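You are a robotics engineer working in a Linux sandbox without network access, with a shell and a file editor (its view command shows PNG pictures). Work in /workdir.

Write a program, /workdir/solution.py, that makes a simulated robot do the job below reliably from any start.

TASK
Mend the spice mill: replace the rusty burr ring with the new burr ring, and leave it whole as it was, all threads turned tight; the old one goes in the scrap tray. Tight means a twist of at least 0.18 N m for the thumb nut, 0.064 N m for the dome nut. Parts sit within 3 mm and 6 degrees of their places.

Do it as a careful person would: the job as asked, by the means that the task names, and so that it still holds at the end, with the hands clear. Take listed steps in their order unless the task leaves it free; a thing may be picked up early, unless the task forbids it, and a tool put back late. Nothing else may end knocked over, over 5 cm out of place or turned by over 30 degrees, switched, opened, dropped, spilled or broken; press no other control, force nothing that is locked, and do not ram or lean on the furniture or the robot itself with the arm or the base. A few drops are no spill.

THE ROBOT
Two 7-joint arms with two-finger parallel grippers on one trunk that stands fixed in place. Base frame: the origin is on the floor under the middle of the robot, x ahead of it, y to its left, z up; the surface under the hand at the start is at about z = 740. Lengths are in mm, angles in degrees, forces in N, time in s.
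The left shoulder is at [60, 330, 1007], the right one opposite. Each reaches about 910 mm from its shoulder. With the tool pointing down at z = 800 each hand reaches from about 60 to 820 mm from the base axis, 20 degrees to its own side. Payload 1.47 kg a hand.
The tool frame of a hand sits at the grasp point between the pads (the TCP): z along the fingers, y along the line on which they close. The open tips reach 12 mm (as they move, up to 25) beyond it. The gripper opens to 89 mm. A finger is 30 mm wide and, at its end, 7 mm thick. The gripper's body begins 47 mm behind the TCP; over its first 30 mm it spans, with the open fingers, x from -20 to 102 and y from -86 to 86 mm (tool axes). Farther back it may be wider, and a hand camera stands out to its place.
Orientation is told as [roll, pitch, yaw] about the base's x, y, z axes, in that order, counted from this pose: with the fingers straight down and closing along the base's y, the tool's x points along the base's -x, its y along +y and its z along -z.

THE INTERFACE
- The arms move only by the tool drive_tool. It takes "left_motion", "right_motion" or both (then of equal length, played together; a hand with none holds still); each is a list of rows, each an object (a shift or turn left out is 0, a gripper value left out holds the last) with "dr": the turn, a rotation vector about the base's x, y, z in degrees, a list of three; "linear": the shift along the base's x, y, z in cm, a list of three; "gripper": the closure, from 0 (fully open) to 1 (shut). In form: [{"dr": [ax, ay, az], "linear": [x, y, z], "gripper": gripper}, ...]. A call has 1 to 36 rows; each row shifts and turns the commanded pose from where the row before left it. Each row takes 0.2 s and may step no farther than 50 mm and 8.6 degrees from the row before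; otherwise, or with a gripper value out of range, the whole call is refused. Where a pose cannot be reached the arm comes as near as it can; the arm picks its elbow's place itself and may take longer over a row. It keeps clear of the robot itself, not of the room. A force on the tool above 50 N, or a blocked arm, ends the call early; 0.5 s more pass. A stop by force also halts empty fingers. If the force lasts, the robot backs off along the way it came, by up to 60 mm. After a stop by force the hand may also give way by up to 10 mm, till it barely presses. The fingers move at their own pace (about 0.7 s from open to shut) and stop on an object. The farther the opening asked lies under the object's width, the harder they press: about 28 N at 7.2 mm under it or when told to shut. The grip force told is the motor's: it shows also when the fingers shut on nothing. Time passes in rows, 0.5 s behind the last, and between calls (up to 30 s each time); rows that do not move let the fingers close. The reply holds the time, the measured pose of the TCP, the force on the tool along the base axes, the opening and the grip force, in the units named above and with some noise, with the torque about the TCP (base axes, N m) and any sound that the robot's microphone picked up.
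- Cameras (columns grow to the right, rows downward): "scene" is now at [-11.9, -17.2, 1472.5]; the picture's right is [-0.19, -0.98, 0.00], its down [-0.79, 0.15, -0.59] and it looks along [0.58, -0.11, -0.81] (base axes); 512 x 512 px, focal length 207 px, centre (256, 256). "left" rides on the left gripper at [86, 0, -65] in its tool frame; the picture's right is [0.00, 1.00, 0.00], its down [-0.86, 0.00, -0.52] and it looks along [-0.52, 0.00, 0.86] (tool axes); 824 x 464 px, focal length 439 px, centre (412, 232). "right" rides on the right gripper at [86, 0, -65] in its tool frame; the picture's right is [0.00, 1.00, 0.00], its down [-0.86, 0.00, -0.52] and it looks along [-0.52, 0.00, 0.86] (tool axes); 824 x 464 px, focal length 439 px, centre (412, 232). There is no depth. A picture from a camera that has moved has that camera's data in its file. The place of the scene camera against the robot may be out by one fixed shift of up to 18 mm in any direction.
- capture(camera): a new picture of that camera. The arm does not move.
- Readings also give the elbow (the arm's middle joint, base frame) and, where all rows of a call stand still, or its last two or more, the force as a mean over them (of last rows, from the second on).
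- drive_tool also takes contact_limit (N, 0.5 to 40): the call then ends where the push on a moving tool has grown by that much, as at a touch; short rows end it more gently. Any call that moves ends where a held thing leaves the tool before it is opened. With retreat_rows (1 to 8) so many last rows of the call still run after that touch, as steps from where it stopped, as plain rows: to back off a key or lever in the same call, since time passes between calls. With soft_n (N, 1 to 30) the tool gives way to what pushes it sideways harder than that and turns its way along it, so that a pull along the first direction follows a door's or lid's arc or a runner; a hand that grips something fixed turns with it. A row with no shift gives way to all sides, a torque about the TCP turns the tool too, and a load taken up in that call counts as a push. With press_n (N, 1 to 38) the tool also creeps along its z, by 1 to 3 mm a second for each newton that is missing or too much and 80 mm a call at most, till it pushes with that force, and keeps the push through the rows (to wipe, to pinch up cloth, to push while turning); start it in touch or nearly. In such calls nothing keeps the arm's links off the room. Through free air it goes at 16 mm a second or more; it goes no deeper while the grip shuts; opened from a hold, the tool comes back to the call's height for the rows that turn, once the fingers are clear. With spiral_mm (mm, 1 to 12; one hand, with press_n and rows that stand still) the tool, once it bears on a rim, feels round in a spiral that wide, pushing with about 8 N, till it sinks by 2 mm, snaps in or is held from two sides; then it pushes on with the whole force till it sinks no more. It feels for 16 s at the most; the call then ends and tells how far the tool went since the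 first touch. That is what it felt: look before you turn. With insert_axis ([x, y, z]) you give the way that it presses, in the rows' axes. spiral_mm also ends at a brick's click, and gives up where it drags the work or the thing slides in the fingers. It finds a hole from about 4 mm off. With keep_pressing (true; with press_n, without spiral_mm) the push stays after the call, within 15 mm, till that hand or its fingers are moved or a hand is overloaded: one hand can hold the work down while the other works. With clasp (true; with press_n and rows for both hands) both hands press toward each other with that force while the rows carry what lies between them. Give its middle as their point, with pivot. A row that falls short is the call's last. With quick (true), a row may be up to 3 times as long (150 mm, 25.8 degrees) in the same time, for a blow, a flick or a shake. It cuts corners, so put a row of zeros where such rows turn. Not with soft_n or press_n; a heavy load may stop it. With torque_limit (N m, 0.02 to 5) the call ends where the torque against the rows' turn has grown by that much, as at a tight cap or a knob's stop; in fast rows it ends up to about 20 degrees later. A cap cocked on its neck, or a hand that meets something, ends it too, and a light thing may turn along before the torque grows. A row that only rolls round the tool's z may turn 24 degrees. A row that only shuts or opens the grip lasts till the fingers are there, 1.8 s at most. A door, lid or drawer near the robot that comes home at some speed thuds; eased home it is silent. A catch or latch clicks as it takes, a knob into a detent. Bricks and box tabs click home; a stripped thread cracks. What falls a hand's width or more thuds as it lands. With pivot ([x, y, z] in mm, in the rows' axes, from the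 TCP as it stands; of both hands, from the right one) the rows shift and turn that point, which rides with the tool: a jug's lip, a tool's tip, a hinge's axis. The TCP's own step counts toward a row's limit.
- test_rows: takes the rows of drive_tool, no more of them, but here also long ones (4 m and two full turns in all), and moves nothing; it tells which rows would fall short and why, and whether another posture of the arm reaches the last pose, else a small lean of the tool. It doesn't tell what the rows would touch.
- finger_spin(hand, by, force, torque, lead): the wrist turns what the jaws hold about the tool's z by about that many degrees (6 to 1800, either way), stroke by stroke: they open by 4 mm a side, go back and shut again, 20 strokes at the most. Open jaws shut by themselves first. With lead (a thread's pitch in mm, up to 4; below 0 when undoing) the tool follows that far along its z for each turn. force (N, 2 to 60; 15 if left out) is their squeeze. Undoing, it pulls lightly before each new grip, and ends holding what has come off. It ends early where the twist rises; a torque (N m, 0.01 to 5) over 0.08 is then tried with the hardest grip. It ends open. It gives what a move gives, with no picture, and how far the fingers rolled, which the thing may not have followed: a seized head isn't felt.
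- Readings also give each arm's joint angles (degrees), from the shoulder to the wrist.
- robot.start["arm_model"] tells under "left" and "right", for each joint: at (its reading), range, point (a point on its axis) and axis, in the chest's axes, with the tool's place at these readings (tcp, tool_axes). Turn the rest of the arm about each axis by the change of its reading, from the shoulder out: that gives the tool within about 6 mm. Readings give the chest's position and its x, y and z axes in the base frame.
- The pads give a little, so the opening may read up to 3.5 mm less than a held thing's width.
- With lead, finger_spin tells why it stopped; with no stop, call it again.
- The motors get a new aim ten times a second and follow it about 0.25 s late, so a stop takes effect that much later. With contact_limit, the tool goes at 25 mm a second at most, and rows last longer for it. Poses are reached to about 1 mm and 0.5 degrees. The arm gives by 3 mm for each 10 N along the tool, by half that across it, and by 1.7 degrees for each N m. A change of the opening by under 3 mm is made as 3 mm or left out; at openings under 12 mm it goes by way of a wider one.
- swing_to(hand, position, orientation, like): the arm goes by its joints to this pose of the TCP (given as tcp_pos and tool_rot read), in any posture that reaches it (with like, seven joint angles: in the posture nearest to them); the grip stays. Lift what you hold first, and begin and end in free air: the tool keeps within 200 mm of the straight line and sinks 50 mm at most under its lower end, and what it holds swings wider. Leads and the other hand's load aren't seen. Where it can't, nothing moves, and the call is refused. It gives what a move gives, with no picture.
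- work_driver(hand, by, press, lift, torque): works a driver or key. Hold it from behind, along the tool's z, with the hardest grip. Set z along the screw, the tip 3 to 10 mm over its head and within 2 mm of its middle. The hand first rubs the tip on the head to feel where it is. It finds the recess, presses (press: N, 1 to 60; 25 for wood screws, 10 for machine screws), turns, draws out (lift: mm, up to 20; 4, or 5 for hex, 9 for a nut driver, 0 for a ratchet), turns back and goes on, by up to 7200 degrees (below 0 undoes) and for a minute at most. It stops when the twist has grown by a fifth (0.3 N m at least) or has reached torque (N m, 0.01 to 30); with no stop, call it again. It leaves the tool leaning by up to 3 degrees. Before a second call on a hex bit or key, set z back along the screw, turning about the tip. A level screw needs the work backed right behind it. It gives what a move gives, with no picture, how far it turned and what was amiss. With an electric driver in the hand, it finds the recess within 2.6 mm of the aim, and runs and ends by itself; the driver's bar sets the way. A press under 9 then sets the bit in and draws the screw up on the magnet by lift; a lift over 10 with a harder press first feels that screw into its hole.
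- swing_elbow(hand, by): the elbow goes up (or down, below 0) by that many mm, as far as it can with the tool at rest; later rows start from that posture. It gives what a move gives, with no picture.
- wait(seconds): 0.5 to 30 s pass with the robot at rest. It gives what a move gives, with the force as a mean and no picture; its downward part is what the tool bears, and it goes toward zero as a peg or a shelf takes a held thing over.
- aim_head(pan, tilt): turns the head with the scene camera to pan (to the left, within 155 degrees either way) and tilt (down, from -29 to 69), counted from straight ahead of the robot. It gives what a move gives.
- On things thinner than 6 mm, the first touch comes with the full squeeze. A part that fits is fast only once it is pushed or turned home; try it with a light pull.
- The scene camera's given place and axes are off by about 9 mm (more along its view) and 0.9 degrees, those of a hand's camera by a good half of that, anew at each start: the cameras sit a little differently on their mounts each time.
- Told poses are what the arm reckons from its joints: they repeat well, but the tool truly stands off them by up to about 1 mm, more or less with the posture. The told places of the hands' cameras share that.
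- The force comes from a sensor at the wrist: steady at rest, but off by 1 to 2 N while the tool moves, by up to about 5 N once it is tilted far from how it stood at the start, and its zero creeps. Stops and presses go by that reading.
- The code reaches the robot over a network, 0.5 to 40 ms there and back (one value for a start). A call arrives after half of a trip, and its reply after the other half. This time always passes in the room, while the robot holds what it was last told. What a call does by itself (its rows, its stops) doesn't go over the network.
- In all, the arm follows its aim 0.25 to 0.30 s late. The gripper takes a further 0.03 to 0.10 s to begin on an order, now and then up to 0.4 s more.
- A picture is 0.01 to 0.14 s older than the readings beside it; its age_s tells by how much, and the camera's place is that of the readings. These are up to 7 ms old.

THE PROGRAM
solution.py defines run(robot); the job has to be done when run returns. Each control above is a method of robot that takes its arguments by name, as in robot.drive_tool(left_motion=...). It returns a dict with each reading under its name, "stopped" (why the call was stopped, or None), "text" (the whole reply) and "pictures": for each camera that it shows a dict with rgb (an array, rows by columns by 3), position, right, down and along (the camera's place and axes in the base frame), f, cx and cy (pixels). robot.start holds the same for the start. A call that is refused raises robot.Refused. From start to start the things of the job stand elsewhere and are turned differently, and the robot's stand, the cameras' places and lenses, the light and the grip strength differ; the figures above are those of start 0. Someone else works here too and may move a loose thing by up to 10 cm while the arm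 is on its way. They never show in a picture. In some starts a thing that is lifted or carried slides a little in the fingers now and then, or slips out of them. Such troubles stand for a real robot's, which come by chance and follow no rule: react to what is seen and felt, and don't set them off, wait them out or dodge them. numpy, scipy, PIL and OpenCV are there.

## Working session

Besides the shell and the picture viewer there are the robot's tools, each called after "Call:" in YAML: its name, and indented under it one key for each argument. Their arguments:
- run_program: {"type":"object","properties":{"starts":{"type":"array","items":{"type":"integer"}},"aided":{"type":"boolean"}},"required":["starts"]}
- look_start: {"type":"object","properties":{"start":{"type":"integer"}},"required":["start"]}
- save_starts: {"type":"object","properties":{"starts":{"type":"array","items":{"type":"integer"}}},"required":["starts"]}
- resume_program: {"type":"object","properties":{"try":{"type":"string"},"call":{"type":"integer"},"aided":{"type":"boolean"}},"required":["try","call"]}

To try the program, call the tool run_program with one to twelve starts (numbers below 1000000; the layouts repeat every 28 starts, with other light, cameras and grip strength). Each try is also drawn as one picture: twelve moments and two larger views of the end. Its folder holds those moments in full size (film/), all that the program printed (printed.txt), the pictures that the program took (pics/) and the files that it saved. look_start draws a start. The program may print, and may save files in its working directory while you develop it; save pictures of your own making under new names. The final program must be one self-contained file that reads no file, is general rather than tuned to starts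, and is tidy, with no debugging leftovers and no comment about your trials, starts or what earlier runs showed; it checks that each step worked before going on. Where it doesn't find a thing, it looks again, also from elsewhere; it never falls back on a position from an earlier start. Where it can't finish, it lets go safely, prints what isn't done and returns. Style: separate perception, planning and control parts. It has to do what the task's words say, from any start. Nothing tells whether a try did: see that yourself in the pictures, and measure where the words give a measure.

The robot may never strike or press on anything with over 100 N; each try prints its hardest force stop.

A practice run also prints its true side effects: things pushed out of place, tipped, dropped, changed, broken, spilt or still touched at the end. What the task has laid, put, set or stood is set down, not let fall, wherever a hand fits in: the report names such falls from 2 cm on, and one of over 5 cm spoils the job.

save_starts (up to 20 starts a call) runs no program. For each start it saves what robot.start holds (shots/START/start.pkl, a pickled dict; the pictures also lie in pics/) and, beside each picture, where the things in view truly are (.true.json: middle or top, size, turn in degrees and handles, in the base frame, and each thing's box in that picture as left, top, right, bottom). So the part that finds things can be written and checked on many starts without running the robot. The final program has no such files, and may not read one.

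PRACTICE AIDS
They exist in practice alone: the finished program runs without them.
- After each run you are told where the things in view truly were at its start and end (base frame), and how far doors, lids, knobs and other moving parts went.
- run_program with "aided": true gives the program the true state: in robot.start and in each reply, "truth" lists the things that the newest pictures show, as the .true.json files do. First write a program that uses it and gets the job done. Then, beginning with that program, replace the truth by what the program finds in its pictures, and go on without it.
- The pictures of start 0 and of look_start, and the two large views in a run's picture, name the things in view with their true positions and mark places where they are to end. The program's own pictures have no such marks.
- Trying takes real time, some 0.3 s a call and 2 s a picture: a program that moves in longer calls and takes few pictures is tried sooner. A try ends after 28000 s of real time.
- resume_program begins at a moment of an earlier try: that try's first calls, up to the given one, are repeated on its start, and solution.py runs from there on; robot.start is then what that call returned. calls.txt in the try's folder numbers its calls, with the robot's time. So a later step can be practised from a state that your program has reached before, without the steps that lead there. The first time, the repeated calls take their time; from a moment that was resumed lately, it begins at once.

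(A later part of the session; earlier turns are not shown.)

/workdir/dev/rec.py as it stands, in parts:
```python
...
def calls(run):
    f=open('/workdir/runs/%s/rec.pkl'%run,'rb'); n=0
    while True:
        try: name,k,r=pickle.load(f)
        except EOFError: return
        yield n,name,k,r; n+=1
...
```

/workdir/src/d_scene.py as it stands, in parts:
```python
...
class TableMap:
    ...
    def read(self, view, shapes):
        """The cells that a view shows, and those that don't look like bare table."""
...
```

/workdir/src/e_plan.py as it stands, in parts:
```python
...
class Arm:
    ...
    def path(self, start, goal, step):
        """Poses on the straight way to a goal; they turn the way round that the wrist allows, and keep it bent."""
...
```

Call:
run_program:
  starts: [1006,1002,1000,1009]
  aided: true

```text
start 1006: the program ran to its end; ended at 2843 s after 1245 calls; force stops 0; side effects: none; picture: runs/025_start1006/film.png
truly, at the start (base frame, mm): spice drawer middle [655.0, 95.0, 771.0], turned -180.0 degrees; burr spindle middle [655.0, 70.0, 861.0], turned -180.0 degrees; new burr ring middle [649.0, -55.0, 753.0], turned 75.0 degrees; hopper middle [655.0, 70.0, 858.0], turned -180.0 degrees; crank handle middle [613.0, 70.0, 912.0], turned -180.0 degrees; thumb nut middle [707.0, 122.0, 833.0], turned -180.0 degrees; thumb nut middle [603.0, 18.0, 833.0], turned -180.0 degrees; dome nut middle [655.0, 70.0, 911.0], turned -180.0 degrees; rusty burr ring middle [655.0, 70.0, 823.0], turned -180.0 degrees; scrap tray top [476.0, 10.0, 744.0], turned 150.0 degrees; scrap tray middle [476.0, 10.0, 753.0], turned 150.0 degrees; mill leaflet middle [675.0, -208.0, 873.0], turned -180.0 degrees
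truly, at the end (base frame, mm): hopper middle [653.0, 71.0, 858.0], turned -180.0 degrees; crank handle middle [386.0, -3.0, 740.0], turned 7.0 degrees; rusty burr ring middle [476.0, 10.0, 757.0], turned -180.0 degrees; scrap tray top [475.0, 10.0, 744.0], turned 150.0 degrees
[469] The thumb nut is tight at 0.29 N m after 6.0 turns.
[564] The thumb nut is tight at 0.33 N m after 6.1 turns.
[585] Trying to put on the crank: the crank slipped out of the fingers.
[674] Trying to put on the crank: found no way to get at the fallen crank.
[767] Trying to put on the crank: the crank was not found.
[917] Trying to put on the crank: the crank was not found.
[1043] Trying to put on the crank: found no way to get at the fallen crank.
[1070] Trying to put on the crank: found no way to get at the fallen crank.
[1087] Trying to put on the crank: found no way to get at the fallen crank.
[1104] Trying to put on the crank: found no way to get at the fallen crank.
[1175] Trying to put on the crank: found no way to get at the fallen crank.
[1240] Trying to put on the crank: the crank was not found.
[1245] Not done: put on the crank; put on the dome nut; clear the hands
[1245] t=2843

start 1002: the program ran to its end; ended at 1366 s after 674 calls; force stops 0; side effects: none; picture: runs/025_start1002/film.png
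truly, at the start (base frame, mm): spice drawer middle [505.0, 95.0, 771.0], turned -180.0 degrees; burr spindle middle [505.0, 70.0, 861.0], turned -180.0 degrees; new burr ring middle [673.0, -29.0, 753.0], turned 39.0 degrees; hopper middle [505.0, 70.0, 858.0], turned -180.0 degrees; crank handle middle [463.0, 70.0, 912.0], turned -180.0 degrees; thumb nut middle [557.0, 122.0, 833.0], turned -180.0 degrees; thumb nut middle [453.0, 18.0, 833.0], turned -180.0 degrees; dome nut middle [504.0, 70.0, 911.0], turned -180.0 degrees; rusty burr ring middle [505.0, 70.0, 823.0], turned -180.0 degrees; scrap tray top [329.0, 37.0, 744.0], turned 171.0 degrees; mill leaflet middle [567.0, -190.0, 873.0], turned -179.0 degrees; spice mill box middle [505.0, 70.0, 790.0], turned -180.0 degrees; scrap tray middle [329.0, 37.0, 753.0], turned 171.0 degrees
truly, at the end (base frame, mm): burr spindle middle [502.0, 70.0, 861.0], turned 170.0 degrees; new burr ring middle [503.0, 71.0, 823.0], turned 60.0 degrees; hopper middle [503.0, 70.0, 858.0], turned -180.0 degrees; crank handle middle [461.0, 72.0, 913.0], turned 178.0 degrees; thumb nut middle [556.0, 123.0, 833.0], turned 86.0 degrees; thumb nut middle [452.0, 19.0, 833.0], turned 55.0 degrees; dome nut middle [502.0, 70.0, 911.0], turned -84.0 degrees; rusty burr ring middle [329.0, 36.0, 757.0], turned -159.0 degrees; scrap tray top [329.0, 37.0, 744.0], turned 171.0 degrees; folded yellow t-shirt middle [472.0, -647.0, 771.0], turned 1.0 degrees; mill leaflet middle [567.0, -190.0, 873.0], turned -179.0 degrees; folded yellow t-shirt middle [480.0, -636.0, 750.0], turned -1.0 degrees
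[378] Trying to put on the hopper: the hopper did not go onto its seat.
[480] The thumb nut is tight at 0.30 N m after 6.1 turns.
[586] The thumb nut is tight at 0.29 N m after 6.1 turns.
[663] The dome nut is tight at 0.20 N m after 6.1 turns.
[674] The mill is mended, and the rusty ring is in the scrap tray.
[674] t=1366

start 1000: the program ran to its end; ended at 1374 s after 684 calls; force stops 0; side effects: none; picture: runs/025_start1000/film.png
truly, at the start (base frame, mm): spice drawer middle [555.0, 45.0, 771.0], turned -180.0 degrees; burr spindle middle [555.0, 20.0, 861.0], turned -180.0 degrees; new burr ring middle [693.0, -91.0, 753.0], turned 80.0 degrees; hopper middle [555.0, 20.0, 858.0], turned -180.0 degrees; crank handle middle [513.0, 20.0, 912.0], turned -180.0 degrees; thumb nut middle [607.0, 72.0, 833.0], turned -180.0 degrees; thumb nut middle [503.0, -32.0, 833.0], turned -180.0 degrees; dome nut middle [555.0, 20.0, 911.0], turned -180.0 degrees; rusty burr ring middle [555.0, 20.0, 823.0], turned -180.0 degrees; scrap tray top [388.0, -12.0, 744.0], turned -170.0 degrees; mill leaflet middle [592.0, -260.0, 873.0], turned 180.0 degrees; scrap tray middle [388.0, -12.0, 753.0], turned -170.0 degrees; spice mill box middle [555.0, 20.0, 790.0], turned -180.0 degrees
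truly, at the end (base frame, mm): burr spindle middle [552.0, 20.0, 861.0], turned 171.0 degrees; new burr ring middle [552.0, 21.0, 823.0], turned 59.0 degrees; hopper middle [552.0, 20.0, 858.0], turned 179.0 degrees; crank handle middle [509.0, 22.0, 912.0], turned 178.0 degrees; thumb nut middle [605.0, 72.0, 833.0], turned 129.0 degrees; thumb nut middle [499.0, -30.0, 833.0], turned 49.0 degrees; dome nut middle [550.0, 21.0, 911.0], turned -81.0 degrees; rusty burr ring middle [389.0, -12.0, 757.0], turned -20.0 degrees; scrap tray top [388.0, -12.0, 744.0], turned -170.0 degrees; mill leaflet middle [592.0, -260.0, 873.0], turned 180.0 degrees
[492] The thumb nut is tight at 0.30 N m after 6.3 turns.
[594] The thumb nut is tight at 0.29 N m after 6.2 turns.
[673] The dome nut is tight at 0.22 N m after 6.1 turns.
[684] The mill is mended, and the rusty ring is in the scrap tray.
[684] t=1374

start 1009: the program ran to its end; ended at 1736 s after 877 calls; force stops 0; side effects: none; picture: runs/025_start1009/film.png
truly, at the start (base frame, mm): spice drawer middle [555.0, 45.0, 771.0], turned -180.0 degrees; burr spindle middle [555.0, 20.0, 861.0], turned -180.0 degrees; new burr ring middle [817.0, 35.0, 753.0], turned 94.0 degrees; hopper middle [555.0, 20.0, 858.0], turned -180.0 degrees; crank handle middle [513.0, 20.0, 912.0], turned -180.0 degrees; thumb nut middle [607.0, 72.0, 833.0], turned -180.0 degrees; thumb nut middle [503.0, -32.0, 833.0], turned -180.0 degrees; dome nut middle [555.0, 20.0, 911.0], turned -180.0 degrees; rusty burr ring middle [555.0, 20.0, 823.0], turned 180.0 degrees; scrap tray top [384.0, 7.0, 744.0], turned 175.0 degrees; mill leaflet middle [575.0, -259.0, 873.0], turned -180.0 degrees; scrap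 tray middle [384.0, 7.0, 753.0], turned 175.0 degrees; spice mill box middle [555.0, 20.0, 790.0], turned -180.0 degrees
truly, at the end (base frame, mm): burr spindle middle [554.0, 20.0, 861.0], turned 172.0 degrees; new burr ring middle [554.0, 20.0, 823.0], turned 180.0 degrees; hopper middle [554.0, 20.0, 858.0], turned -180.0 degrees; crank handle middle [512.0, 20.0, 913.0], turned 179.0 degrees; thumb nut middle [606.0, 72.0, 833.0], turned 89.0 degrees; thumb nut middle [502.0, -31.0, 833.0], turned 83.0 degrees; dome nut middle [553.0, 20.0, 911.0], turned -79.0 degrees; rusty burr ring middle [385.0, 6.0, 757.0], turned -35.0 degrees; scrap tray top [384.0, 7.0, 744.0], turned 175.0 degrees; mill leaflet middle [576.0, -266.0, 873.0], turned -179.0 degrees
[423] Trying to put on the thumb nut: the thumb nut was not where it had been seen.
[541] The thumb nut is tight at 0.34 N m after 6.2 turns.
[642] The thumb nut is tight at 0.33 N m after 6.1 turns.
[659] Trying to put on the crank: the crank slipped out of the fingers.
[689] Trying to put on the crank: the crank slipped out of the fingers.
[749] Trying to put on the crank: found no way to take up the crank.
[867] The dome nut is tight at 0.39 N m after 6.1 turns.
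[877] The mill is mended, and the rusty ring is in the scrap tray.
[877] t=1736
```

```bash
cd /workdir; W=170 dev/ll 025_start1006 570 700 | grep -v "capture\|fit_among" | cut -c1-175 | awk 'NR<=40 || /==|PRINT|\*/' | head -110
```

```text
 * refit_spindle -> True 0.1s
== pick_up crank choice(1.1 left [-30 0 26.5] yaw -180 tilt 0)
== send_home right
 571 n1 t1107 p[651.5 70.2 947.1] r[0 0.3 -179.6] F[-0.1 -0.4 1.4] Tz-0.01 g27.6
 572 n6 t1108 p[575.4 -72.7 947.1] r[0.2 0.2 149.9] F[0 -0.5 1.4] Tz-0.01 g27.6
 573 n4 t1110 p[574.6 -72.6 869.6] r[0.2 0.2 150] F[-0.2 -0.5 1.6] Tz-0.01 g27.6
 574 n13 {cl: 10} t1113 p[575.4 -72.4 809.7] r[0.2 0.2 150] F[0 -0.4 1.6] Tz0.00 g27.6
 * refit crank -> True ERR [-0.2 -0.7 -1.8] ty 150 tilt 0 0.2s
 576 n2 t1114 p[575.7 -72.1 799.9] r[0.2 0.2 150] F[-0.1 -0.3 1.5] Tz-0.01 g27.6
 577 n2 t1115 p[574.7 -73.3 799.8] r[-0.2 0 150] F[0 -0.4 1.5] Tz-0.01 g27.6
 578 n12 {cl: 5} t1118 p[574.6 -73.3 764.4] r[-0.2 -0.1 150] F[0.1 -0.5 1.7] Tz-0.01 g27.6
 579 n1 t1119 p[574.6 -73.2 765.4] r[-0.2 -0.1 150] F[0 -0.6 1.5] Tz-0.01 g14
 580 n4 t1120 p[574.5 -73.3 788.1] r[-0.2 0 150] F[0 -0.5 0.7] Tz0.00 g14
== insert left crank
 581 n9 t1123 p[574.3 -73.4 955.9] r[-0.2 -0.1 150] F[-0.2 -0.5 0.9] Tz-0.01 g14
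 582 n8 t1125 p[623.6 65.9 955.5] r[-0.4 -0.2 -173] F[0 -0.6 0.8] Tz-0.01 g14
 583 n2 {cl: 10} t1126 p[623.6 65.6 955.4] r[-0.4 -0.3 -173.1] F[0 -0.4 0.9] Tz0.00 g14
 * refit_held crank ->  ERR [1.3 -2.3 2.3] ty -173 tilt 9 0.1s
 * refit_spindle -> True 0.1s
 585 n2 t1127 p[623.5 66.5 956.4] r[-0.4 -0.2 -174.1] F[0.1 -0.4 1.7] Tz-0.01 g5.2 heard: thud row 2 : the held thing left the tool; 
PRINT Trying to put on the crank: the crank slipped out of the fingers.
== put_on crank
== recover crank
== park_loads crank
== send_home right
== search_for left crank .
== look_round left  .
 586 n2 t1128 p[623.1 66.4 989.3] r[-0.3 -0.2 -174.1] F[0 -0.5 1.7] Tz-0.01 g5.2
 587 n1 t1130 p[623 66.5 988.3] r[-0.3 -0.2 -174.1] F[0 -0.4 1.6] Tz0.00 g88.8
 588 n19 t1134 p[612.5 66.4 988.7] r[-0.1 -0.1 74.6] F[0 -0.4 1.6] Tz-0.01 g88.8
 589 n2 {cl: 10} t1135 p[612.6 66.5 988.6] r[-0.1 -0.1 74.7] F[-0.1 -0.5 1.7] Tz-0.01 g88.8
 591 n20 t1139 p[612.9 66.2 989] r[-0.1 -0.1 -165.4] F[-0.2 -0.3 1.7] Tz-0.01 g88.8
 592 n2 {cl: 10} t1140 p[612.9 66.2 989] r[-0.1 -0.1 -165.5] F[-0.2 -0.4 1.6] Tz-0.01 g88.8
 * seek crank -> seen([488 -52.5 762.7] yaw -88.7 tilt 85.9 sup 0.44/149) ERR [227.2 68.8 209.2] ty 7 tilt 139 4.9s
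== look_closely left crank .
== look_round left   154.50
 594 n24 t1151 p[424 2.1 987.9] r[-0.2 0.1 48.2] F[0.1 -0.3 1.7] Tz-0.01 g88.8
 595 swing l n0 t1152 p[424.8 1.3 988] r[-0.1 0.1 48.3] F[-0.1 -0.1 1.6] Tz-0.01 g88.8
 596 n2 t1153 p[424 1.3 965.7] r[-0.1 0.1 47.8] F[0 -0.1 1.7] Tz-0.01 g88.8
 597 n13 {cl: 10} t1156 p[424.3 1.4 904.7] r[-0.1 0.1 47.8] F[-0.1 -0.3 1.7] Tz-0.01 g88.8
 * seek crank -> seen([442.2 82.4 749.2] yaw 69.7 tilt 76 sup 0.40/603) ERR [227.2 68.8 209.2] ty 7 tilt 139 4.6s
 * find crank -> False ERR [227.2 68.8 209.2] ty 7 tilt 139 4.6s
 * seek crank -> seen([367.7 -91.6 749.2] yaw -97.9 tilt 76 sup 0.38/176) ERR [227.2 68.8 209.2] ty 7 tilt 139 4.9s
== look_closely left crank .
== look_round left   154.50
 * seek crank -> seen([339.3 -18.7 738.4] yaw -163.4 tilt 0 sup 0.34/876) ERR [227.2 68.8 209.2] ty 7 tilt 139 4.5s
 * find crank -> False ERR [227.2 68.8 209.2] ty 7 tilt 139 4.5s
== look_round left  .
 * seek crank -> seen([1007.4 235.1 749.8] yaw -3.1 tilt 28.9 sup 0.45/317) ERR [227.2 68.8 209.2] ty 7 tilt 139 10.1s
== look_closely left crank .
== look_round left   154.50
 * seek crank -> seen([1021.7 238.5 738.4] yaw -0.6 tilt 0 sup 0.36/309) ERR [227.2 68.8 209.2] ty 7 tilt 139 10.4s
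== look_closely left crank .
== look_round left   154.50
== look_round left  .
 * seek crank -> seen([462.9 -40.8 749.2] yaw -16.8 tilt 76 sup 0.38/124) ERR [227.2 68.8 209.2] ty 7 tilt 139 9.2s
== look_closely left crank .
== look_round left   154.50
 * seek crank -> seen([480.7 -49.3 762] yaw -51.1 tilt 72.6 sup 0.31/896) ERR [227.2 68.8 209.2] ty 7 tilt 139 4.2s
 * find crank -> False ERR [227.2 68.8 209.2] ty 7 tilt 139 4.2s
 * seek crank -> seen([531.8 35.3 749.2] yaw -15.5 tilt 76 sup 0.36/390) ERR [227.2 68.8 209.2] ty 7 tilt 139 9.0s
== look_closely left crank .
== look_round left   154.50
 * seek crank -> seen([532.5 33 757.6] yaw 13 tilt 83.9 sup 0.34/711) ERR [227.2 68.8 209.2] ty 7 tilt 139 3.8s
 * find crank -> False ERR [227.2 68.8 209.2] ty 7 tilt 139 3.8s
== look_round left  .
 * seek crank -> seen([365.6 -19.7 738.4] yaw -267.5 tilt 0 sup 0.28/172) ERR [227.2 68.8 209.2] ty 7 tilt 139 8.7s
== look_round left  .
 * seek crank -> seen([469.7 -46.5 756] yaw -91.7 tilt 87.2 sup 0.36/297) ERR [227.2 68.8 209.2] ty 7 tilt 139 8.7s
== look_closely left crank .
== look_round left   154.50
 * seek crank -> seen([442 75.4 748.3] yaw 55.5 tilt 81.5 sup 0.49/434) ERR [227.2 68.8 209.2] ty 7 tilt 139 3.5s
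 * find crank -> True ERR [52.6 33.5 11.7] ty 7 tilt 139 3.5s
== turn_over crank
== make_room crank
PRINT Trying to put on the crank: found no way to get at the fallen crank.
== put_on crank
== recover crank
== park_loads crank
== send_home right
== search_for left crank .
== look_round left  .
 * seek crank -> seen([478.9 -51.1 749.2] yaw -36.1 tilt 76 sup 0.40/311) ERR [52.6 33.5 11.7] ty 7 tilt 139 4.1s
== look_closely left crank .
== look_round left   154.50
 * seek crank -> seen([478.4 -53.4 752.8] yaw -42.9 tilt 80 sup 0.45/565) ERR [52.6 33.5 11.7] ty 7 tilt 139 4.3s
 * find crank -> False ERR [52.6 33.5 11.7] ty 7 tilt 139 4.3s
 * seek crank -> seen([574 321 749.2] yaw -258 tilt 76 sup 0.34/162) ERR [52.6 33.5 11.7] ty 7 tilt 139 3.9s
== look_closely left crank .
== look_round left   154.50
 * seek crank -> seen([532.1 244 739] yaw -180.3 tilt 2.6 sup 0.28/937) ERR [52.6 33.5 11.7] ty 7 tilt 139 3.7s
 * find crank -> False ERR [52.6 33.5 11.7] ty 7 tilt 139 3.7s
== look_round left  .
```

```bash
cd /workdir; W=190 dev/ll 025_start1002 355 400
```

```text
 355 n1 t705 p[498.4 66.5 853.4] r[-0.5 40.1 -150] F[0.4 -0.1 0.7] Tz0.05 g58.3
 356 n4 t706 p[498.5 66.4 898.9] r[-0.4 40.1 -150] F[0.7 0 -0.3] Tz0.05 g58.3
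== check_seat left new burr ring
== check_mill left
 357 capture left
 * fit_among -> seen([504.6 69.6 822.1] yaw -0.1 tilt 0 sup 0.84/110) 0.0s
 * fit_among -> seen([504.8 69.8 811.1] yaw 60 tilt 0.6 sup 0.72/341) 0.0s
 * see_on_seat new burr ring -> seen([504.8 69.8 811.1] yaw 60 tilt 0.6 sup 0.72/341) ERR [0.2 -1.5 0.6] ty 60 tilt 0 0.1s
 * fit_among -> seen([505 70.3 822.6] yaw 5.4 tilt 0 sup 0.63/243) 0.0s
 * refit_spindle -> True 0.1s
== put_on hopper
== recover hopper
== park_loads hopper
== fetch hopper
== grip_on_table hopper
== send_home right
== pick_up hopper choice(0 left [0 0 81] yaw -180 tilt 0)
== send_home right
 358 n3 t708 p[498.7 66.3 955.2] r[-0.4 40.1 -150] F[0.8 0.2 0] Tz0.03 g58.3
 359 n1 t709 p[498.5 66.5 954.1] r[-0.4 40.1 -150] F[0.7 -0.3 0.1] Tz0.07 g35.5
 360 n13 t712 p[689.3 85.9 954.4] r[-0.2 0 149.6] F[0.4 0.1 0.2] Tz0.00 g35.5
 361 n2 t713 p[689.1 85.3 925.6] r[-0.2 0 149.7] F[0.3 0.1 0] Tz0.00 g35.5
 362 n13 {cl: 10} t716 p[689.5 85.5 866.1] r[-0.2 0 149.7] F[0.5 -0.3 -0.1] Tz0.00 g35.5
 363 capture left
 * fit_among -> seen([689.9 85.8 740] yaw -30.1 tilt 0 sup 0.76/383) 0.1s
 * refit hopper -> True ERR [-0.1 -0.2 -0] ty 150 tilt 0 0.2s
 364 n2 t717 p[689.6 85.4 855.6] r[-0.2 0 149.7] F[0.8 -0.3 0.2] Tz0.00 g35.5
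 365 n12 {cl: 5} t720 p[689.8 85.8 821.3] r[-0.2 0 149.7] F[0.4 -0.1 -0.2] Tz0.00 g35.5
 366 n1 t721 p[689.9 85.7 821.4] r[-0.2 0 149.7] F[0.7 0.2 0.4] Tz-0.06 g22
 367 n4 t723 p[689.4 85.3 844] r[-0.2 0 149.7] F[0.5 -0.2 -2.7] Tz-0.01 g22
== insert left hopper
 368 n9 t725 p[688.8 86 1005.9] r[-0.3 1.1 149.7] F[0.7 0.1 -2.5] Tz-0.01 g22
 369 n10 t728 p[504 69.6 1006.4] r[-0.2 -0.1 179.6] F[0.7 0.1 -2.6] Tz0.00 g22
 370 n2 {cl: 10} t728 p[504.2 69.6 1006] r[-0.2 -0.1 179.6] F[0.7 0.2 -3] Tz-0.01 g22
 371 capture left
 * fit_among -> seen([503.6 69.5 924.9] yaw -0.4 tilt 0.3 sup 0.69/327) 0.1s
 * refit_held hopper ->  ERR [0 -0.3 -0.4] ty 180 tilt 0 0.2s
 * fit_among -> seen([504.9 69.9 822.2] yaw -0.1 tilt 0 sup 0.75/121) 0.0s
 372 n2 t730 p[504.2 69.6 1006] r[-0.2 -0.1 179.6] F[0.7 0 -2.5] Tz0.00 g22
== sink left hopper [505.3 69.4 904] yaw -180 tilt 0
 373 n36 {cl: 3} t738 p[504.6 69.1 927.2] r[-0.2 -0.2 179.6] F[1.4 -0.4 -2.2] Tz0.00 g22 row 36 : TOUCH
 374 n23 {cl: 3} t739 p[504.6 69.2 927.2] r[-0.2 -0.2 179.6] F[0.8 -0.1 -2] Tz0.00 g22 row 3 : TOUCH
 375 n3 {'press_n': 6 'spiral_mm': 3} t756 p[505.2 70.5 927.1] r[-0.3 0.1 -179.3] F[-0.1 -0.6 3.3] Tz0.00 g22 the left tool went since the first touch: [0.2 1.6 -0.1]
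 376 n3 {'press_n': 6 'spiral_mm': 4} t773 p[505.4 71.2 927.1] r[-0.1 0.1 -179.6] F[0.5 -0.4 3.2] Tz-0.01 g22 the left tool went since the first touch: [-0.2 0.6 0]
 377 n3 {'press_n': 6 'spiral_mm': 5} t790 p[505.1 76.3 926.8] r[-0.2 0.1 179.7] F[0.1 -0.1 3.2] Tz0.00 g22 the left tool went since the first touch: [0 5.1 -0.1]
 378 n28 {cl: 20} t796 p[505.4 76.7 1003.1] r[-0.1 0.1 179.7] F[0.5 -0.3 -3.2] Tz-0.01 g22
PRINT Trying to put on the hopper: the hopper did not go onto its seat.
== put_on hopper
== recover hopper
== park_loads hopper
== insert left hopper
 379 n2 t797 p[505.3 69.5 1002.8] r[-0.1 0.1 179.7] F[0.5 -0.4 -3] Tz-0.01 g22
 380 n2 t798 p[505.1 69.7 1006.5] r[-0.1 0.1 179.7] F[0.2 -0.4 -2.6] Tz-0.01 g22
 381 n2 {cl: 10} t798 p[505 69.7 1006.3] r[-0.1 0.1 179.7] F[0.6 -0.5 -3] Tz-0.01 g22
 382 capture left
 * fit_among -> seen([504.7 69.5 925.2] yaw -0.2 tilt 0.2 sup 0.68/327) 0.1s
 * refit_held hopper ->  ERR [0 -0.3 -0.1] ty 180 tilt 0 0.2s
 * fit_among -> seen([504.9 70 822.3] yaw -0.1 tilt 0 sup 0.76/119) 0.0s
== sink left hopper [505.3 69.4 904] yaw -180 tilt 0
 383 n36 {cl: 3} t807 p[505.6 69.4 927.1] r[-0.1 0 179.7] F[0.2 -0.1 -2.5] Tz0.00 g22 row 36 : TOUCH
 384 n23 {cl: 3} t808 p[505.3 69.5 927.1] r[-0.2 0 179.7] F[0.3 0.1 -2.1] Tz0.01 g22 row 3 : TOUCH
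 385 n3 {'press_n': 6 'spiral_mm': 3} t816 p[503.7 69.2 902.9] r[-0.1 0.1 -179.6] F[2 -0.1 -1.5] Tz0.08 g22 the left tool went since the first touch: [-2 0 -0.3] row 3 (left h
 386 n1 t817 p[503.7 69.2 902.9] r[-0.1 0.1 -179.7] F[0.4 -0.1 -0.3] Tz-0.01 g35.5
 387 n4 t819 p[503.8 69.6 948.5] r[-0.1 0.1 -179.6] F[0.6 -0.4 0] Tz-0.01 g35.5
== check_seat left hopper
== check_mill left
 388 capture left
 * fit_among -> seen([503.9 69.3 822.5] yaw -0.6 tilt 0 sup 0.66/266) 0.0s
 * fit_among -> seen([503.9 69.3 822.5] yaw -0 tilt 0.1 sup 0.75/371) 0.0s
 * see_on_seat hopper -> seen([503.9 69.3 822.5] yaw -0 tilt 0.1 sup 0.75/371) ERR [-0.1 -0.7 0.5] ty 180 tilt 0 0.1s
== put_on thumb nut
== recover thumb nut
== park_loads thumb nut
== fetch thumb nut
== grip_on_table thumb nut
== send_home right
== pick_up thumb nut choice(0 left [0 0 29] yaw 30 tilt 0)
== send_home right
 389 n5 t821 p[626.8 21.8 947.2] r[-0.1 0 179.3] F[0.7 0.4 0.2] Tz-0.01 g35.5
 390 n4 t822 p[625.7 21.4 873.8] r[-0.1 0 179.3] F[0.1 0 -0.4] Tz-0.01 g35.5
 391 n13 {cl: 10} t825 p[626.2 21.7 814.3] r[-0.1 0.1 179.3] F[0.6 0 -0.3] Tz-0.01 g35.5
 392 capture left
 * fit_among -> seen([626.4 21 740] yaw -212 tilt 0 sup 0.63/154) 0.0s
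 * refit thumb nut -> True ERR [-0.6 0 -0] ty 174 tilt 0 0.1s
 393 n2 t826 p[626.6 21.2 804.4] r[-0.1 0.2 178] F[0.4 -0.1 0.1] Tz0.00 g35.5
 394 n12 {cl: 5} t829 p[626.5 20.8 769.4] r[-0.1 0.1 178] F[0.4 -0.4 0.1] Tz-0.01 g35.5
 395 n1 t830 p[626.6 20.7 769.6] r[-0.1 0.2 178] F[0.3 -0.4 0.2] Tz0.00 g26
 396 n4 t832 p[626.4 21 792.4] r[-0.1 0.1 178] F[0.4 -0.2 -0.6] Tz0.00 g26
== insert left thumb nut
 397 n8 t834 p[626.3 20.7 936.7] r[-0.1 0.1 178] F[0.1 0 -0.5] Tz-0.01 g26
 398 n17 t838 p[450.8 17.3 936.6] r[-0.1 0.2 80.4] F[0.7 -0.4 -0.4] Tz-0.01 g26
 399 n11 {cl: 10} t840 p[450.7 18 888.8] r[-0.2 0.3 80.4] F[0.2 -0.3 -0.4] Tz0.00 g26
 400 capture left
 * fit_among -> seen([450.9 18.1 859.3] yaw 50.4 tilt 0.4 sup 0.85/156) 0.1s
 * refit_held thumb nut ->  ERR [1.1 0.1 0.2] ty 77 tilt 0 0.1s
 * fit_among -> seen([503.7 69.7 821.8] yaw -0.7 tilt 0 sup 0.48/187) 0.0s
```

```bash
cd /workdir; for r in runs/0[12]*_start*; do [ -f $r/printed.txt ] || continue; if grep -q "TEST DROP" $r/printed.txt; then continue; fi; grep -h "slipped out\|has slid" $r/printed.txt | sed "s#^#$(basename $r) #"; done | cut -c1-140; ls -d runs/019* runs/02* | wc -l; python dev/rec.py 025_start1002 truth spindle,hopper,new 357 371 372 373 375 376 377 378 382 383 385 388
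```

```text
019_start13 [439] Trying to take off the hopper: the hopper slipped out of the fingers.
020_start112 [426] Trying to take off the thumb nut: the thumb nut slipped out of the fingers.
020_start116 [1376] Trying to put on the thumb nut: the thumb nut slipped out of the fingers.
020_start131 [144] Trying to take off the crank: the crank slipped out of the fingers.
020_start134 [1300] Trying to put on the thumb nut: the thumb nut has slid in the fingers.
020_start138 [3474] Trying to put on the dome nut: the dome nut slipped out of the fingers.
021_start201 [191] Trying to take off the thumb nut: the thumb nut slipped out of the fingers.
021_start201 [420] Trying to put on the thumb nut: the thumb nut slipped out of the fingers.
021_start201 [561] Trying to put on the thumb nut: the thumb nut slipped out of the fingers.
021_start203 [103] Trying to take off the crank: the crank slipped out of the fingers.
021_start205 [193] Trying to take off the thumb nut: the thumb nut slipped out of the fingers.
021_start218 [188] Trying to take off the thumb nut: the thumb nut slipped out of the fingers.
023_start283 [563] Trying to put on the thumb nut: the thumb nut slipped out of the fingers.
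023_start286 [346] Trying to put on the new burr ring: the new burr ring slipped out of the fingers.
023_start286 [403] Trying to put on the hopper: the hopper has slid in the fingers.
023_start296 [520] Trying to put on the thumb nut: the thumb nut slipped out of the fingers.
023_start306 [399] Trying to take off the rusty burr ring: the rusty burr ring slipped out of the fingers.
023_start306 [712] Trying to take off the rusty burr ring: the rusty burr ring slipped out of the fingers.
024_start1006 Trying to take off the crank: the crank slipped out of the fingers.
024_start1006 Trying to take off the thumb nut: the thumb nut slipped out of the fingers.
024_start1007 Trying to take off the rusty burr ring: the rusty burr ring slipped out of the fingers.
024_start1008 Trying to take off the crank: the crank slipped out of the fingers.
025_start1006 [585] Trying to put on the crank: the crank slipped out of the fingers.
025_start1009 [659] Trying to put on the crank: the crank slipped out of the fingers.
025_start1009 [689] Trying to put on the crank: the crank slipped out of the fingers.
63
357 [('burr spin', [505.0, 71.0, 861.0], -175.0, 0), ('new burr ', [505.0, 71.0, 823.0], 60.0, 0), ('hopper', [690.0, 86.0, 776.0], 150.0, 0)]
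371 [('burr spin', [505.0, 71.0, 861.0], -175.0, 0), ('new burr ', [505.0, 71.0, 823.0], 60.0, 0), ('hopper', [504.0, 70.0, 961.0], 180.0, 0)]
372 [('burr spin', [505.0, 71.0, 861.0], -175.0, 0), ('new burr ', [505.0, 71.0, 823.0], 60.0, 0), ('hopper', [504.0, 70.0, 961.0], 180.0, 0)]
373 [('burr spin', [505.0, 71.0, 861.0], -175.0, 0), ('new burr ', [505.0, 71.0, 823.0], 60.0, 0), ('hopper', [504.0, 70.0, 882.0], 180.0, 0)]
375 [('burr spin', [505.0, 71.0, 861.0], -175.0, 1), ('new burr ', [505.0, 71.0, 823.0], 60.0, 0), ('hopper', [505.0, 71.0, 882.0], -179.0, 0)]
376 [('burr spin', [505.0, 72.0, 861.0], -175.0, 1), ('new burr ', [505.0, 71.0, 823.0], 60.0, 0), ('hopper', [505.0, 72.0, 882.0], -180.0, 0)]
377 [('burr spin', [505.0, 75.0, 861.0], -176.0, 5), ('new burr ', [505.0, 71.0, 823.0], 60.0, 0), ('hopper', [505.0, 77.0, 882.0], 180.0, 0)]
378 [('burr spin', [505.0, 71.0, 861.0], -176.0, 0), ('new burr ', [505.0, 71.0, 823.0], 60.0, 0), ('hopper', [505.0, 77.0, 958.0], 180.0, 0)]
382 [('burr spin', [505.0, 71.0, 861.0], -176.0, 0), ('new burr ', [505.0, 71.0, 823.0], 60.0, 0), ('hopper', [505.0, 70.0, 961.0], 180.0, 0)]
383 [('burr spin', [505.0, 71.0, 861.0], -176.0, 0), ('new burr ', [505.0, 71.0, 823.0], 60.0, 0), ('hopper', [506.0, 70.0, 882.0], 180.0, 0)]
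385 [('burr spin', [504.0, 70.0, 861.0], -176.0, 1), ('new burr ', [505.0, 71.0, 823.0], 60.0, 0), ('hopper', [504.0, 70.0, 858.0], 180.0, 0)]
388 [('burr spin', [504.0, 70.0, 861.0], -176.0, 1), ('new burr ', [505.0, 71.0, 823.0], 60.0, 0), ('hopper', [504.0, 70.0, 858.0], 180.0, 0)]
```

```bash
cd /workdir; W=170 dev/ll 025_start1009 645 800 | grep -v "capture\|fit_among\|look_round\|look_closely\|send_home\|park_loads" | cut -c1-165 | awk 'NR<=22 || /==|PRINT|\*|cl: [35]}/' | head -90; grep -n "capture" runs/025_start1006/log.txt | awk '{print $2}' | awk '$1>585 && $1<680' | tr '\n' ' '
```

```text
 645 n3 t1264 p[605.2 72.5 949.4] r[0.1 0.2 -160.8] F[0.1 -0.1 -1.4] Tz-0.01 g35.2
 646 n1 t1265 p[605.2 72.5 949.5] r[0.1 0.2 -160.8] F[0.1 -0.3 -1.4] Tz-0.01 g50.4
 647 n4 t1267 p[553.4 20.9 950.5] r[0.1 0 -179.6] F[0.1 -0.2 -1.4] Tz-0.01 g50.4
 648 n2 {cl: 10} t1268 p[553.7 21.1 950.3] r[0.1 -0.1 -179.5] F[0 -0.3 -1.5] Tz-0.01 g50.4
== check_mill left
 * refit_spindle -> True 0.1s
== pick_up crank choice(0.6 left [-30 0 26.5] yaw -180 tilt 0)
 650 n1 t1269 p[553.6 21 950.4] r[0.1 -0.1 -179.5] F[0 -0.3 -1.4] Tz-0.01 g28.4
 651 n6 t1270 p[445.9 -99 950.1] r[0.1 -0.1 -179.5] F[-0.1 -0.4 -1.3] Tz-0.02 g28.4
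 652 n4 t1272 p[446.2 -98.2 870.6] r[0.1 -0.1 -179.5] F[0 -0.4 -1.2] Tz-0.01 g28.4
 653 n13 {cl: 10} t1275 p[445.6 -98.1 811] r[0.1 -0.1 -179.5] F[0.4 0 -1.4] Tz-0.01 g28.4
 * refit crank -> True ERR [0.6 -0 -0.4] ty -180 tilt 0 0.1s
 655 n2 t1276 p[446.2 -98.8 801.7] r[0.1 -0.1 -179.5] F[0.1 -0.1 -1.3] Tz-0.01 g28.4
 656 n12 {cl: 5} t1279 p[445.6 -98.6 765.7] r[0.1 -0.1 -179.5] F[0.1 -0.2 -1.2] Tz-0.01 g28.4
 657 n1 t1280 p[446.7 -98.5 767.1] r[0.1 -0.1 -179.5] F[-0.2 0.1 -0.8] Tz-0.03 g14
 658 n4 t1281 p[445.7 -98.6 789.4] r[0.1 -0.1 -179.5] F[-0.1 -0.4 -2.4] Tz-0.02 g14
== insert left crank
 659 n9 t1284 p[445.8 -98.4 958.6] r[0.1 -0.1 -179.5] F[0.3 -0.1 -1.2] Tz-0.01 g4.8 heard: thud row 9 : the held thing left the tool; 
PRINT Trying to put on the crank: the crank slipped out of the fingers.
== put_on crank
== recover crank
== search_for left crank .
 * seek crank -> seen([291 -187 750.6] yaw -146.9 tilt 76 sup 0.63/223) ERR [99.7 74.1 197.1] ty 43 tilt 77 4.7s
 * seek crank -> seen([291.1 -186.5 750.6] yaw -146.9 tilt 76 sup 0.66/919) ERR [99.7 74.1 197.1] ty 43 tilt 77 5.1s
 * find crank -> True ERR [-1.1 0.5 -0.5] ty 43 tilt 77 5.1s
== turn_over crank
 * grip_to_turn_over crank -> choice(7.1 left [-79.2 -16.5 30.1] yaw -87 tilt 76) ERR [-1.1 0.5 -0.5] ty 43 tilt 77 0.1s
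== pick_up crank choice(7.1 left [-79.2 -16.5 30.1] yaw -87 tilt 76)
 * refit crank -> True ERR [-1.1 0.5 -0.5] ty 43 tilt 77 0.1s
 683 n12 {cl: 5} t1337 p[366.4 -149.7 783.2] r[0.1 0.2 133.7] F[0.4 -0.3 -1.5] Tz-0.02 g38 row 8 : TOUCH
 684 n11 {cl: 5} t1338 p[366.6 -149.6 779.8] r[0.3 0.3 133.4] F[-0.3 0.1 -1.3] Tz-0.01 g38 row 6 : TOUCH
 685 n8 {cl: 5} t1340 p[366.9 -150 778] r[-0.2 0.2 133.2] F[0.4 0 -1.5] Tz-0.01 g38 row 6 : TOUCH
 686 n7 {cl: 5} t1342 p[367.5 -149.7 772] r[0 0.3 133.2] F[0.8 1.6 1.6] Tz0.12 g38
== park left crank
PRINT Trying to put on the crank: the crank slipped out of the fingers.
== put_on crank
== recover crank
== search_for left crank .
 * seek crank -> seen([272 -195.4 750.6] yaw -134.3 tilt 76 sup 0.63/497) ERR [21.4 1.5 105] ty 56 tilt 77 3.9s
 * seek crank -> seen([272.4 -195.6 750.6] yaw -134.2 tilt 76 sup 0.66/926) ERR [21.4 1.5 105] ty 56 tilt 77 4.7s
 * find crank -> True ERR [-1 0.5 -0.5] ty 56 tilt 77 4.7s
== turn_over crank
 * grip_to_turn_over crank -> choice(4.5 left [-79.2 -16.5 30.1] yaw -87 tilt 76) ERR [-1 0.5 -0.5] ty 56 tilt 77 0.1s
== pick_up crank choice(4.5 left [-79.2 -16.5 30.1] yaw -87 tilt 76)
 * refit crank -> True ERR [-0.7 0.3 -0.5] ty 56 tilt 77 0.2s
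 716 n12 {cl: 5} t1401 p[338.4 -143.8 771] r[0 0.2 145.8] F[0.1 0 -1.5] Tz-0.01 g38.4
== park left crank
 * refit_held crank ->  ERR [0.6 -0.1 0] ty 148 tilt 15 0.1s
== set_down left [402.4 148.6 774.8] yaw -120 tilt 62
 725 n19 {cl: 3} t1420 p[402.5 149 775.7] r[0.6 61.9 -119] F[0 0.3 -1.3] Tz0.02 g23.6 row 14 : TOUCH
 726 n8 {cl: 3} t1421 p[402.5 149 775.7] r[0.4 61.9 -119.2] F[0.2 0.1 -1.1] Tz0.03 g23.6 row 2 : TOUCH
== search_for left crank .
 * seek crank -> seen([473.8 113.3 739.7] yaw -30.5 tilt 0 sup 0.76/511) ERR [3.7 6.2 1.2] ty 149 tilt 0 4.4s
 * seek crank -> seen([474 113.5 739.8] yaw -30.5 tilt 0.1 sup 0.79/802) ERR [3.7 6.2 1.2] ty 149 tilt 0 4.6s
 * find crank -> True ERR [0.1 0 -0.2] ty 149 tilt 0 4.6s
== fetch crank
== grip_on_table crank
PRINT Trying to put on the crank: found no way to take up the crank.
== put_back
== put_on crank
== recover crank
== turn_over crank
 * grip_to_turn_over crank -> choice(0.2 right [-36.2 0 29.9] yaw -180 tilt 20) ERR [0.1 0 -0.2] ty 149 tilt 0 0.1s
== pick_up crank choice(0.2 right [-36.2 0 29.9] yaw -180 tilt 20)
 * refit crank -> True ERR [1.2 -0.2 -0.2] ty 149 tilt 0 0.2s
 762 R n12 {cl: 5} t1498 p[444.6 131.6 769.7] r[0.1 19.9 149.2] F[0.1 0.4 -0.3] Tz-0.01 g38.8
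== park right crank
 * refit_held crank ->  ERR [0 -0.6 -0.1] ty -180 tilt 2 0.1s
== set_down right [447.1 -107.5 770.6] yaw -180 tilt 22
 770 R n19 {cl: 3} t1514 p[447.2 -106.8 769.7] r[-0.2 21.9 -179.7] F[0 0.7 0.8] Tz-0.04 g14 row 16 : TOUCH
 771 R n6 {cl: 3} t1515 p[447 -106.9 769.7] r[-0.2 21.9 -179.7] F[-0.1 0.4 1.3] Tz-0.02 g14 row 3 : TOUCH
== search_for left crank .
 * seek crank -> seen([482.9 -105.7 739.7] yaw 0.7 tilt 0 sup 0.76/512) ERR [-0.3 -0.8 0.6] ty -180 tilt 0 4.2s
 * seek crank -> seen([483.3 -105.9 739.7] yaw 0.6 tilt 0 sup 0.75/912) ERR [-0.3 -0.8 0.6] ty -180 tilt 0 4.2s
 * find crank -> True ERR [-0.1 0.7 -0.4] ty -180 tilt 0 4.2s
== fetch crank
== grip_on_table crank
== check_mill left
 * refit_spindle -> True 0.1s
== pick_up crank choice(0.6 left [-30 0 26.5] yaw -180 tilt 0)
590 593 598 601 604 608 610 613 618 621 624 627 632 635 638 643 646 649 654 657 661 664 668 671 674 679 
```

```bash
cd /workdir; python dev/rec.py 025_start1006 pic 593 598 601 604; python dev/rec.py 025_start1006 truth crank,tray 584 590 593 598 601 674 1000; python dev/rec.py 025_start1009 truth leaflet 654 664 680 690 700 715 730 760
```

```text
584 [('crank han', [612.0, 67.0, 946.0], -173.0, 9), ('scrap tra', [476.0, 10.0, 753.0], 150.0, 0)]
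590 [('crank han', [386.0, -3.0, 740.0], 7.0, 139), ('scrap tra', [475.0, 10.0, 753.0], 150.0, 0)]
593 [('crank han', [386.0, -3.0, 740.0], 7.0, 139), ('scrap tra', [475.0, 10.0, 753.0], 150.0, 0)]
598 [('crank han', [386.0, -3.0, 740.0], 7.0, 139), ('scrap tra', [475.0, 10.0, 753.0], 150.0, 0)]
601 [('crank han', [386.0, -3.0, 740.0], 7.0, 139), ('scrap tra', [475.0, 10.0, 753.0], 150.0, 0)]
674 [('crank han', [386.0, -3.0, 740.0], 7.0, 139), ('scrap tra', [475.0, 10.0, 753.0], 150.0, 0)]
1000 [('crank han', [386.0, -3.0, 740.0], 7.0, 139), ('scrap tra', [475.0, 10.0, 753.0], 150.0, 0)]
654 [('mill leaf', [575.0, -259.0, 873.0], -180.0, 0)]
664 [('mill leaf', [575.0, -259.0, 873.0], -180.0, 0)]
680 [('mill leaf', [575.0, -259.0, 873.0], -180.0, 0)]
690 [('mill leaf', [576.0, -266.0, 873.0], -179.0, 0)]
700 [('mill leaf', [576.0, -266.0, 873.0], -179.0, 0)]
715 [('mill leaf', [576.0, -266.0, 873.0], -179.0, 0)]
730 [('mill leaf', [576.0, -266.0, 873.0], -179.0, 0)]
760 [('mill leaf', [576.0, -266.0, 873.0], -179.0, 0)]
```

View /workdir/dev/v.png

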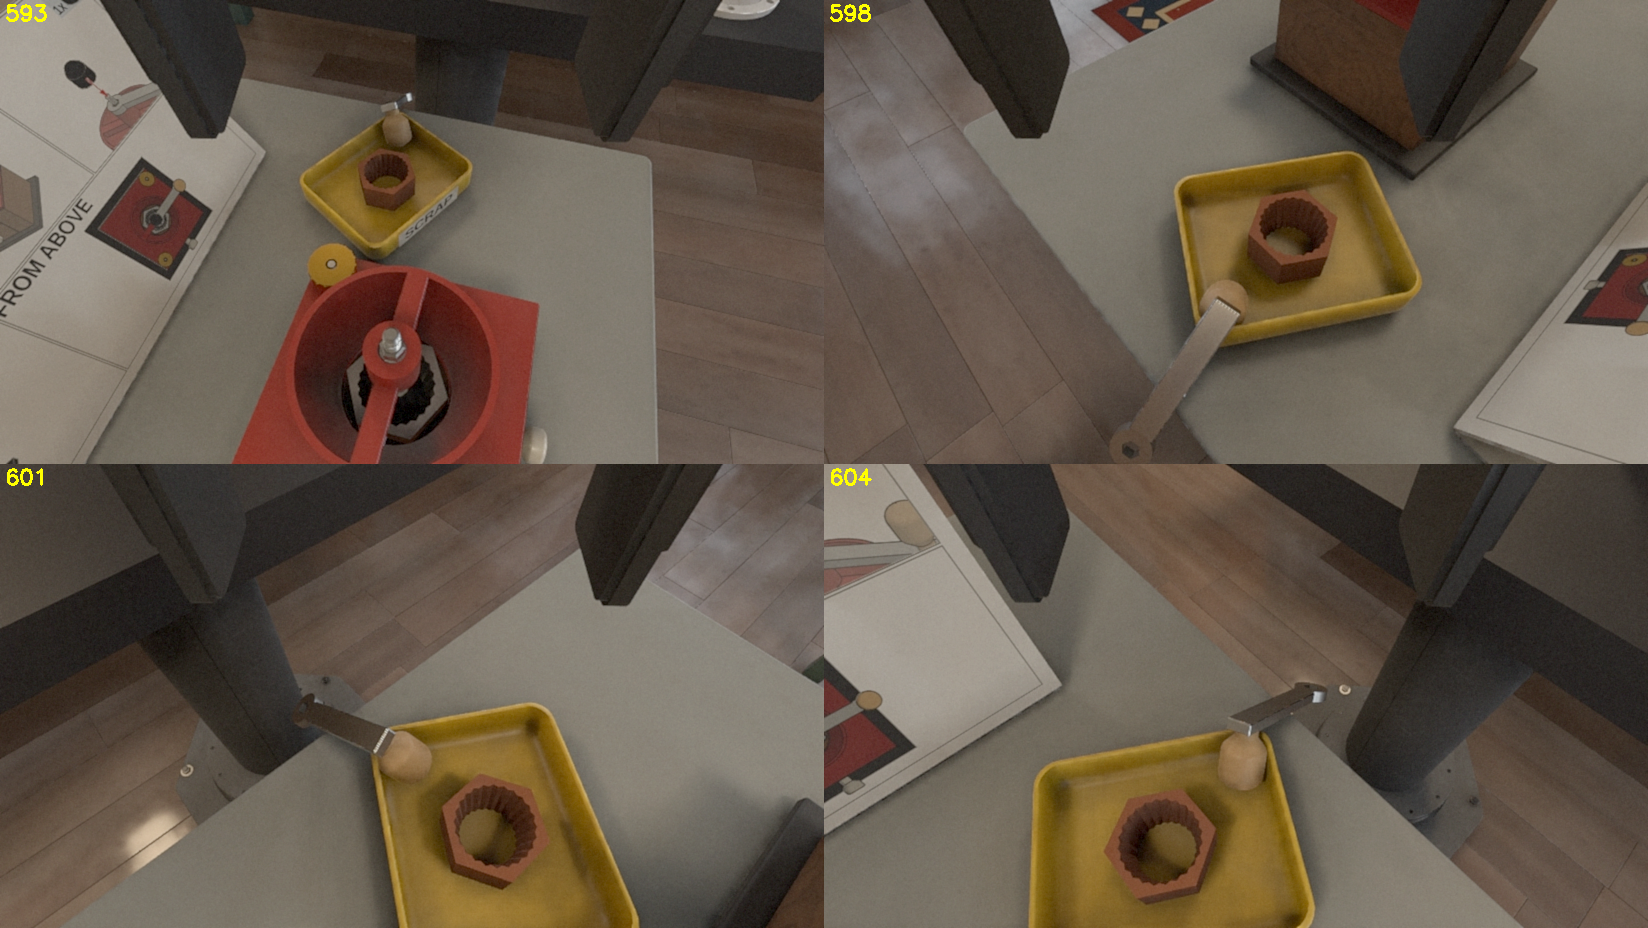

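```bash
cd /workdir/dev; cat > slides.py <<'EOF'
import sys,glob,os,numpy as np
from rec import calls
from scipy.spatial.transform import Rotation as R
np.set_printoptions(suppress=True,precision=1)
for d in sorted(glob.glob('/workdir/runs/02[1235]_start*'))[int(sys.argv[1])::2]:
    if not os.path.exists(d+'/rec.pkl') or 'TEST DROP' in open(d+'/printed.txt').read(): continue
    run=os.path.basename(d); prev={}
    for n,name,k,r in calls(run):
        if not isinstance(r,dict) or 'left_tcp_pos' not in r or not r.get('truth'): continue
        for h in ('left','right'):
            p=np.array(r[h+'_tcp_pos']); M=R.from_euler('xyz',r[h+'_tool_rot'],degrees=True).as_matrix()@np.diag([-1,1,-1.])
            ts=[t for t in r['truth'] if 'centre' in t and any(x in t['name'] for x in ('crank','nut','ring','hopper'))]
            held=r[h+'_grip_force']>8 and ts
            if held:
                t=min(ts,key=lambda t:np.linalg.norm(np.array(t['centre'])-p-M[:,2]*(45 if 'hopper' in t['name'] else 17))); loc=M.T@(np.array(t['centre'])-p)
                if h in prev and prev[h][0]==t['name'] and np.linalg.norm(p-prev[h][2])>8 and np.linalg.norm(prev[h][1])<60:
                    dl=loc-prev[h][1]
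                    if np.linalg.norm(dl)>2.2 and np.linalg.norm(np.array(t['centre'])-prev[h][3])>1: print(run,n,t['name'],dl,'tilt',t['tilt'],'gap',r[h+'_finger_gap'],'moved %.0f'%np.linalg.norm(p-prev[h][2]))
                prev[h]=(t['name'],loc,p,np.array(t['centre']))
            else: prev.pop(h,None)
EOF
(python slides.py 0 > /tmp/a.txt 2>&1 & python slides.py 1 > /tmp/b.txt 2>&1; wait); sort /tmp/a.txt /tmp/b.txt | cut -c1-110 | head -90; cat /tmp/a.txt /tmp/b.txt | wc -l
```

```text
021_start199 395 hopper [ 0.2 -0.2  3.4] tilt 0 gap 22.1 moved 21
021_start205 715 dome nut [-2.4 -0.9 -0.2] tilt 0 gap 23.0 moved 142
021_start207 321 hopper [ 0.9 -0.4  5.7] tilt 0 gap 22.0 moved 15
021_start212 318 rusty burr ring [-2.4 -0.   3.7] tilt 0 gap 43.9 moved 26
021_start212 382 hopper [-0.2  0.1  6.5] tilt 0 gap 22.0 moved 164
023_start283 335 rusty burr ring [-4.8  0.3  4.4] tilt 2 gap 44.0 moved 66
023_start283 385 new burr ring [-2.9 -0.8  3.6] tilt 1 gap 44.0 moved 106
023_start286 301 hopper [ 0.2 -0.3  4.7] tilt 0 gap 22.1 moved 60
023_start286 401 hopper [0.  0.7 9. ] tilt 0 gap 22.1 moved 161
023_start286 544 thumb nut [1.5 0.1 4.1] tilt 0 gap 24.1 moved 211
023_start294 343 new burr ring [-0.2 -0.6  2.9] tilt 1 gap 44.0 moved 200
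023_start294 608 crank handle [-2.   1.7  2.9] tilt 5 gap 13.9 moved 140
023_start296 546 thumb nut [ 0.3 -0.6 -2.5] tilt 180 gap 26.0 moved 45
023_start305 295 hopper [ 0.1 -0.   7.1] tilt 0 gap 21.8 moved 102
023_start305 298 hopper [-0.7 -0.   4.3] tilt 1 gap 21.5 moved 87
023_start305 315 rusty burr ring [-1.   0.2  2.1] tilt 0 gap 44.0 moved 104
023_start306 349 rusty burr ring [-0.2 -0.2  2.5] tilt 38 gap 43.9 moved 150
023_start306 579 rusty burr ring [ 0.6 -0.9  5.3] tilt 27 gap 43.9 moved 68
025_start1002 298 hopper [-0.9  0.8  2.7] tilt 2 gap 22.0 moved 185
025_start1006 285 thumb nut [0.3 0.6 2.8] tilt 0 gap 24.0 moved 60
025_start1006 581 crank handle [-0.7  0.3  2.8] tilt 5 gap 14.0 moved 168
025_start1009 689 crank handle [ -9.3  14.1 108.8] tilt 111 gap 0.0 moved 85
025_start1009 85 dome nut [-0.1  0.5 -3.3] tilt 0 gap 22.8 moved 15
23
```

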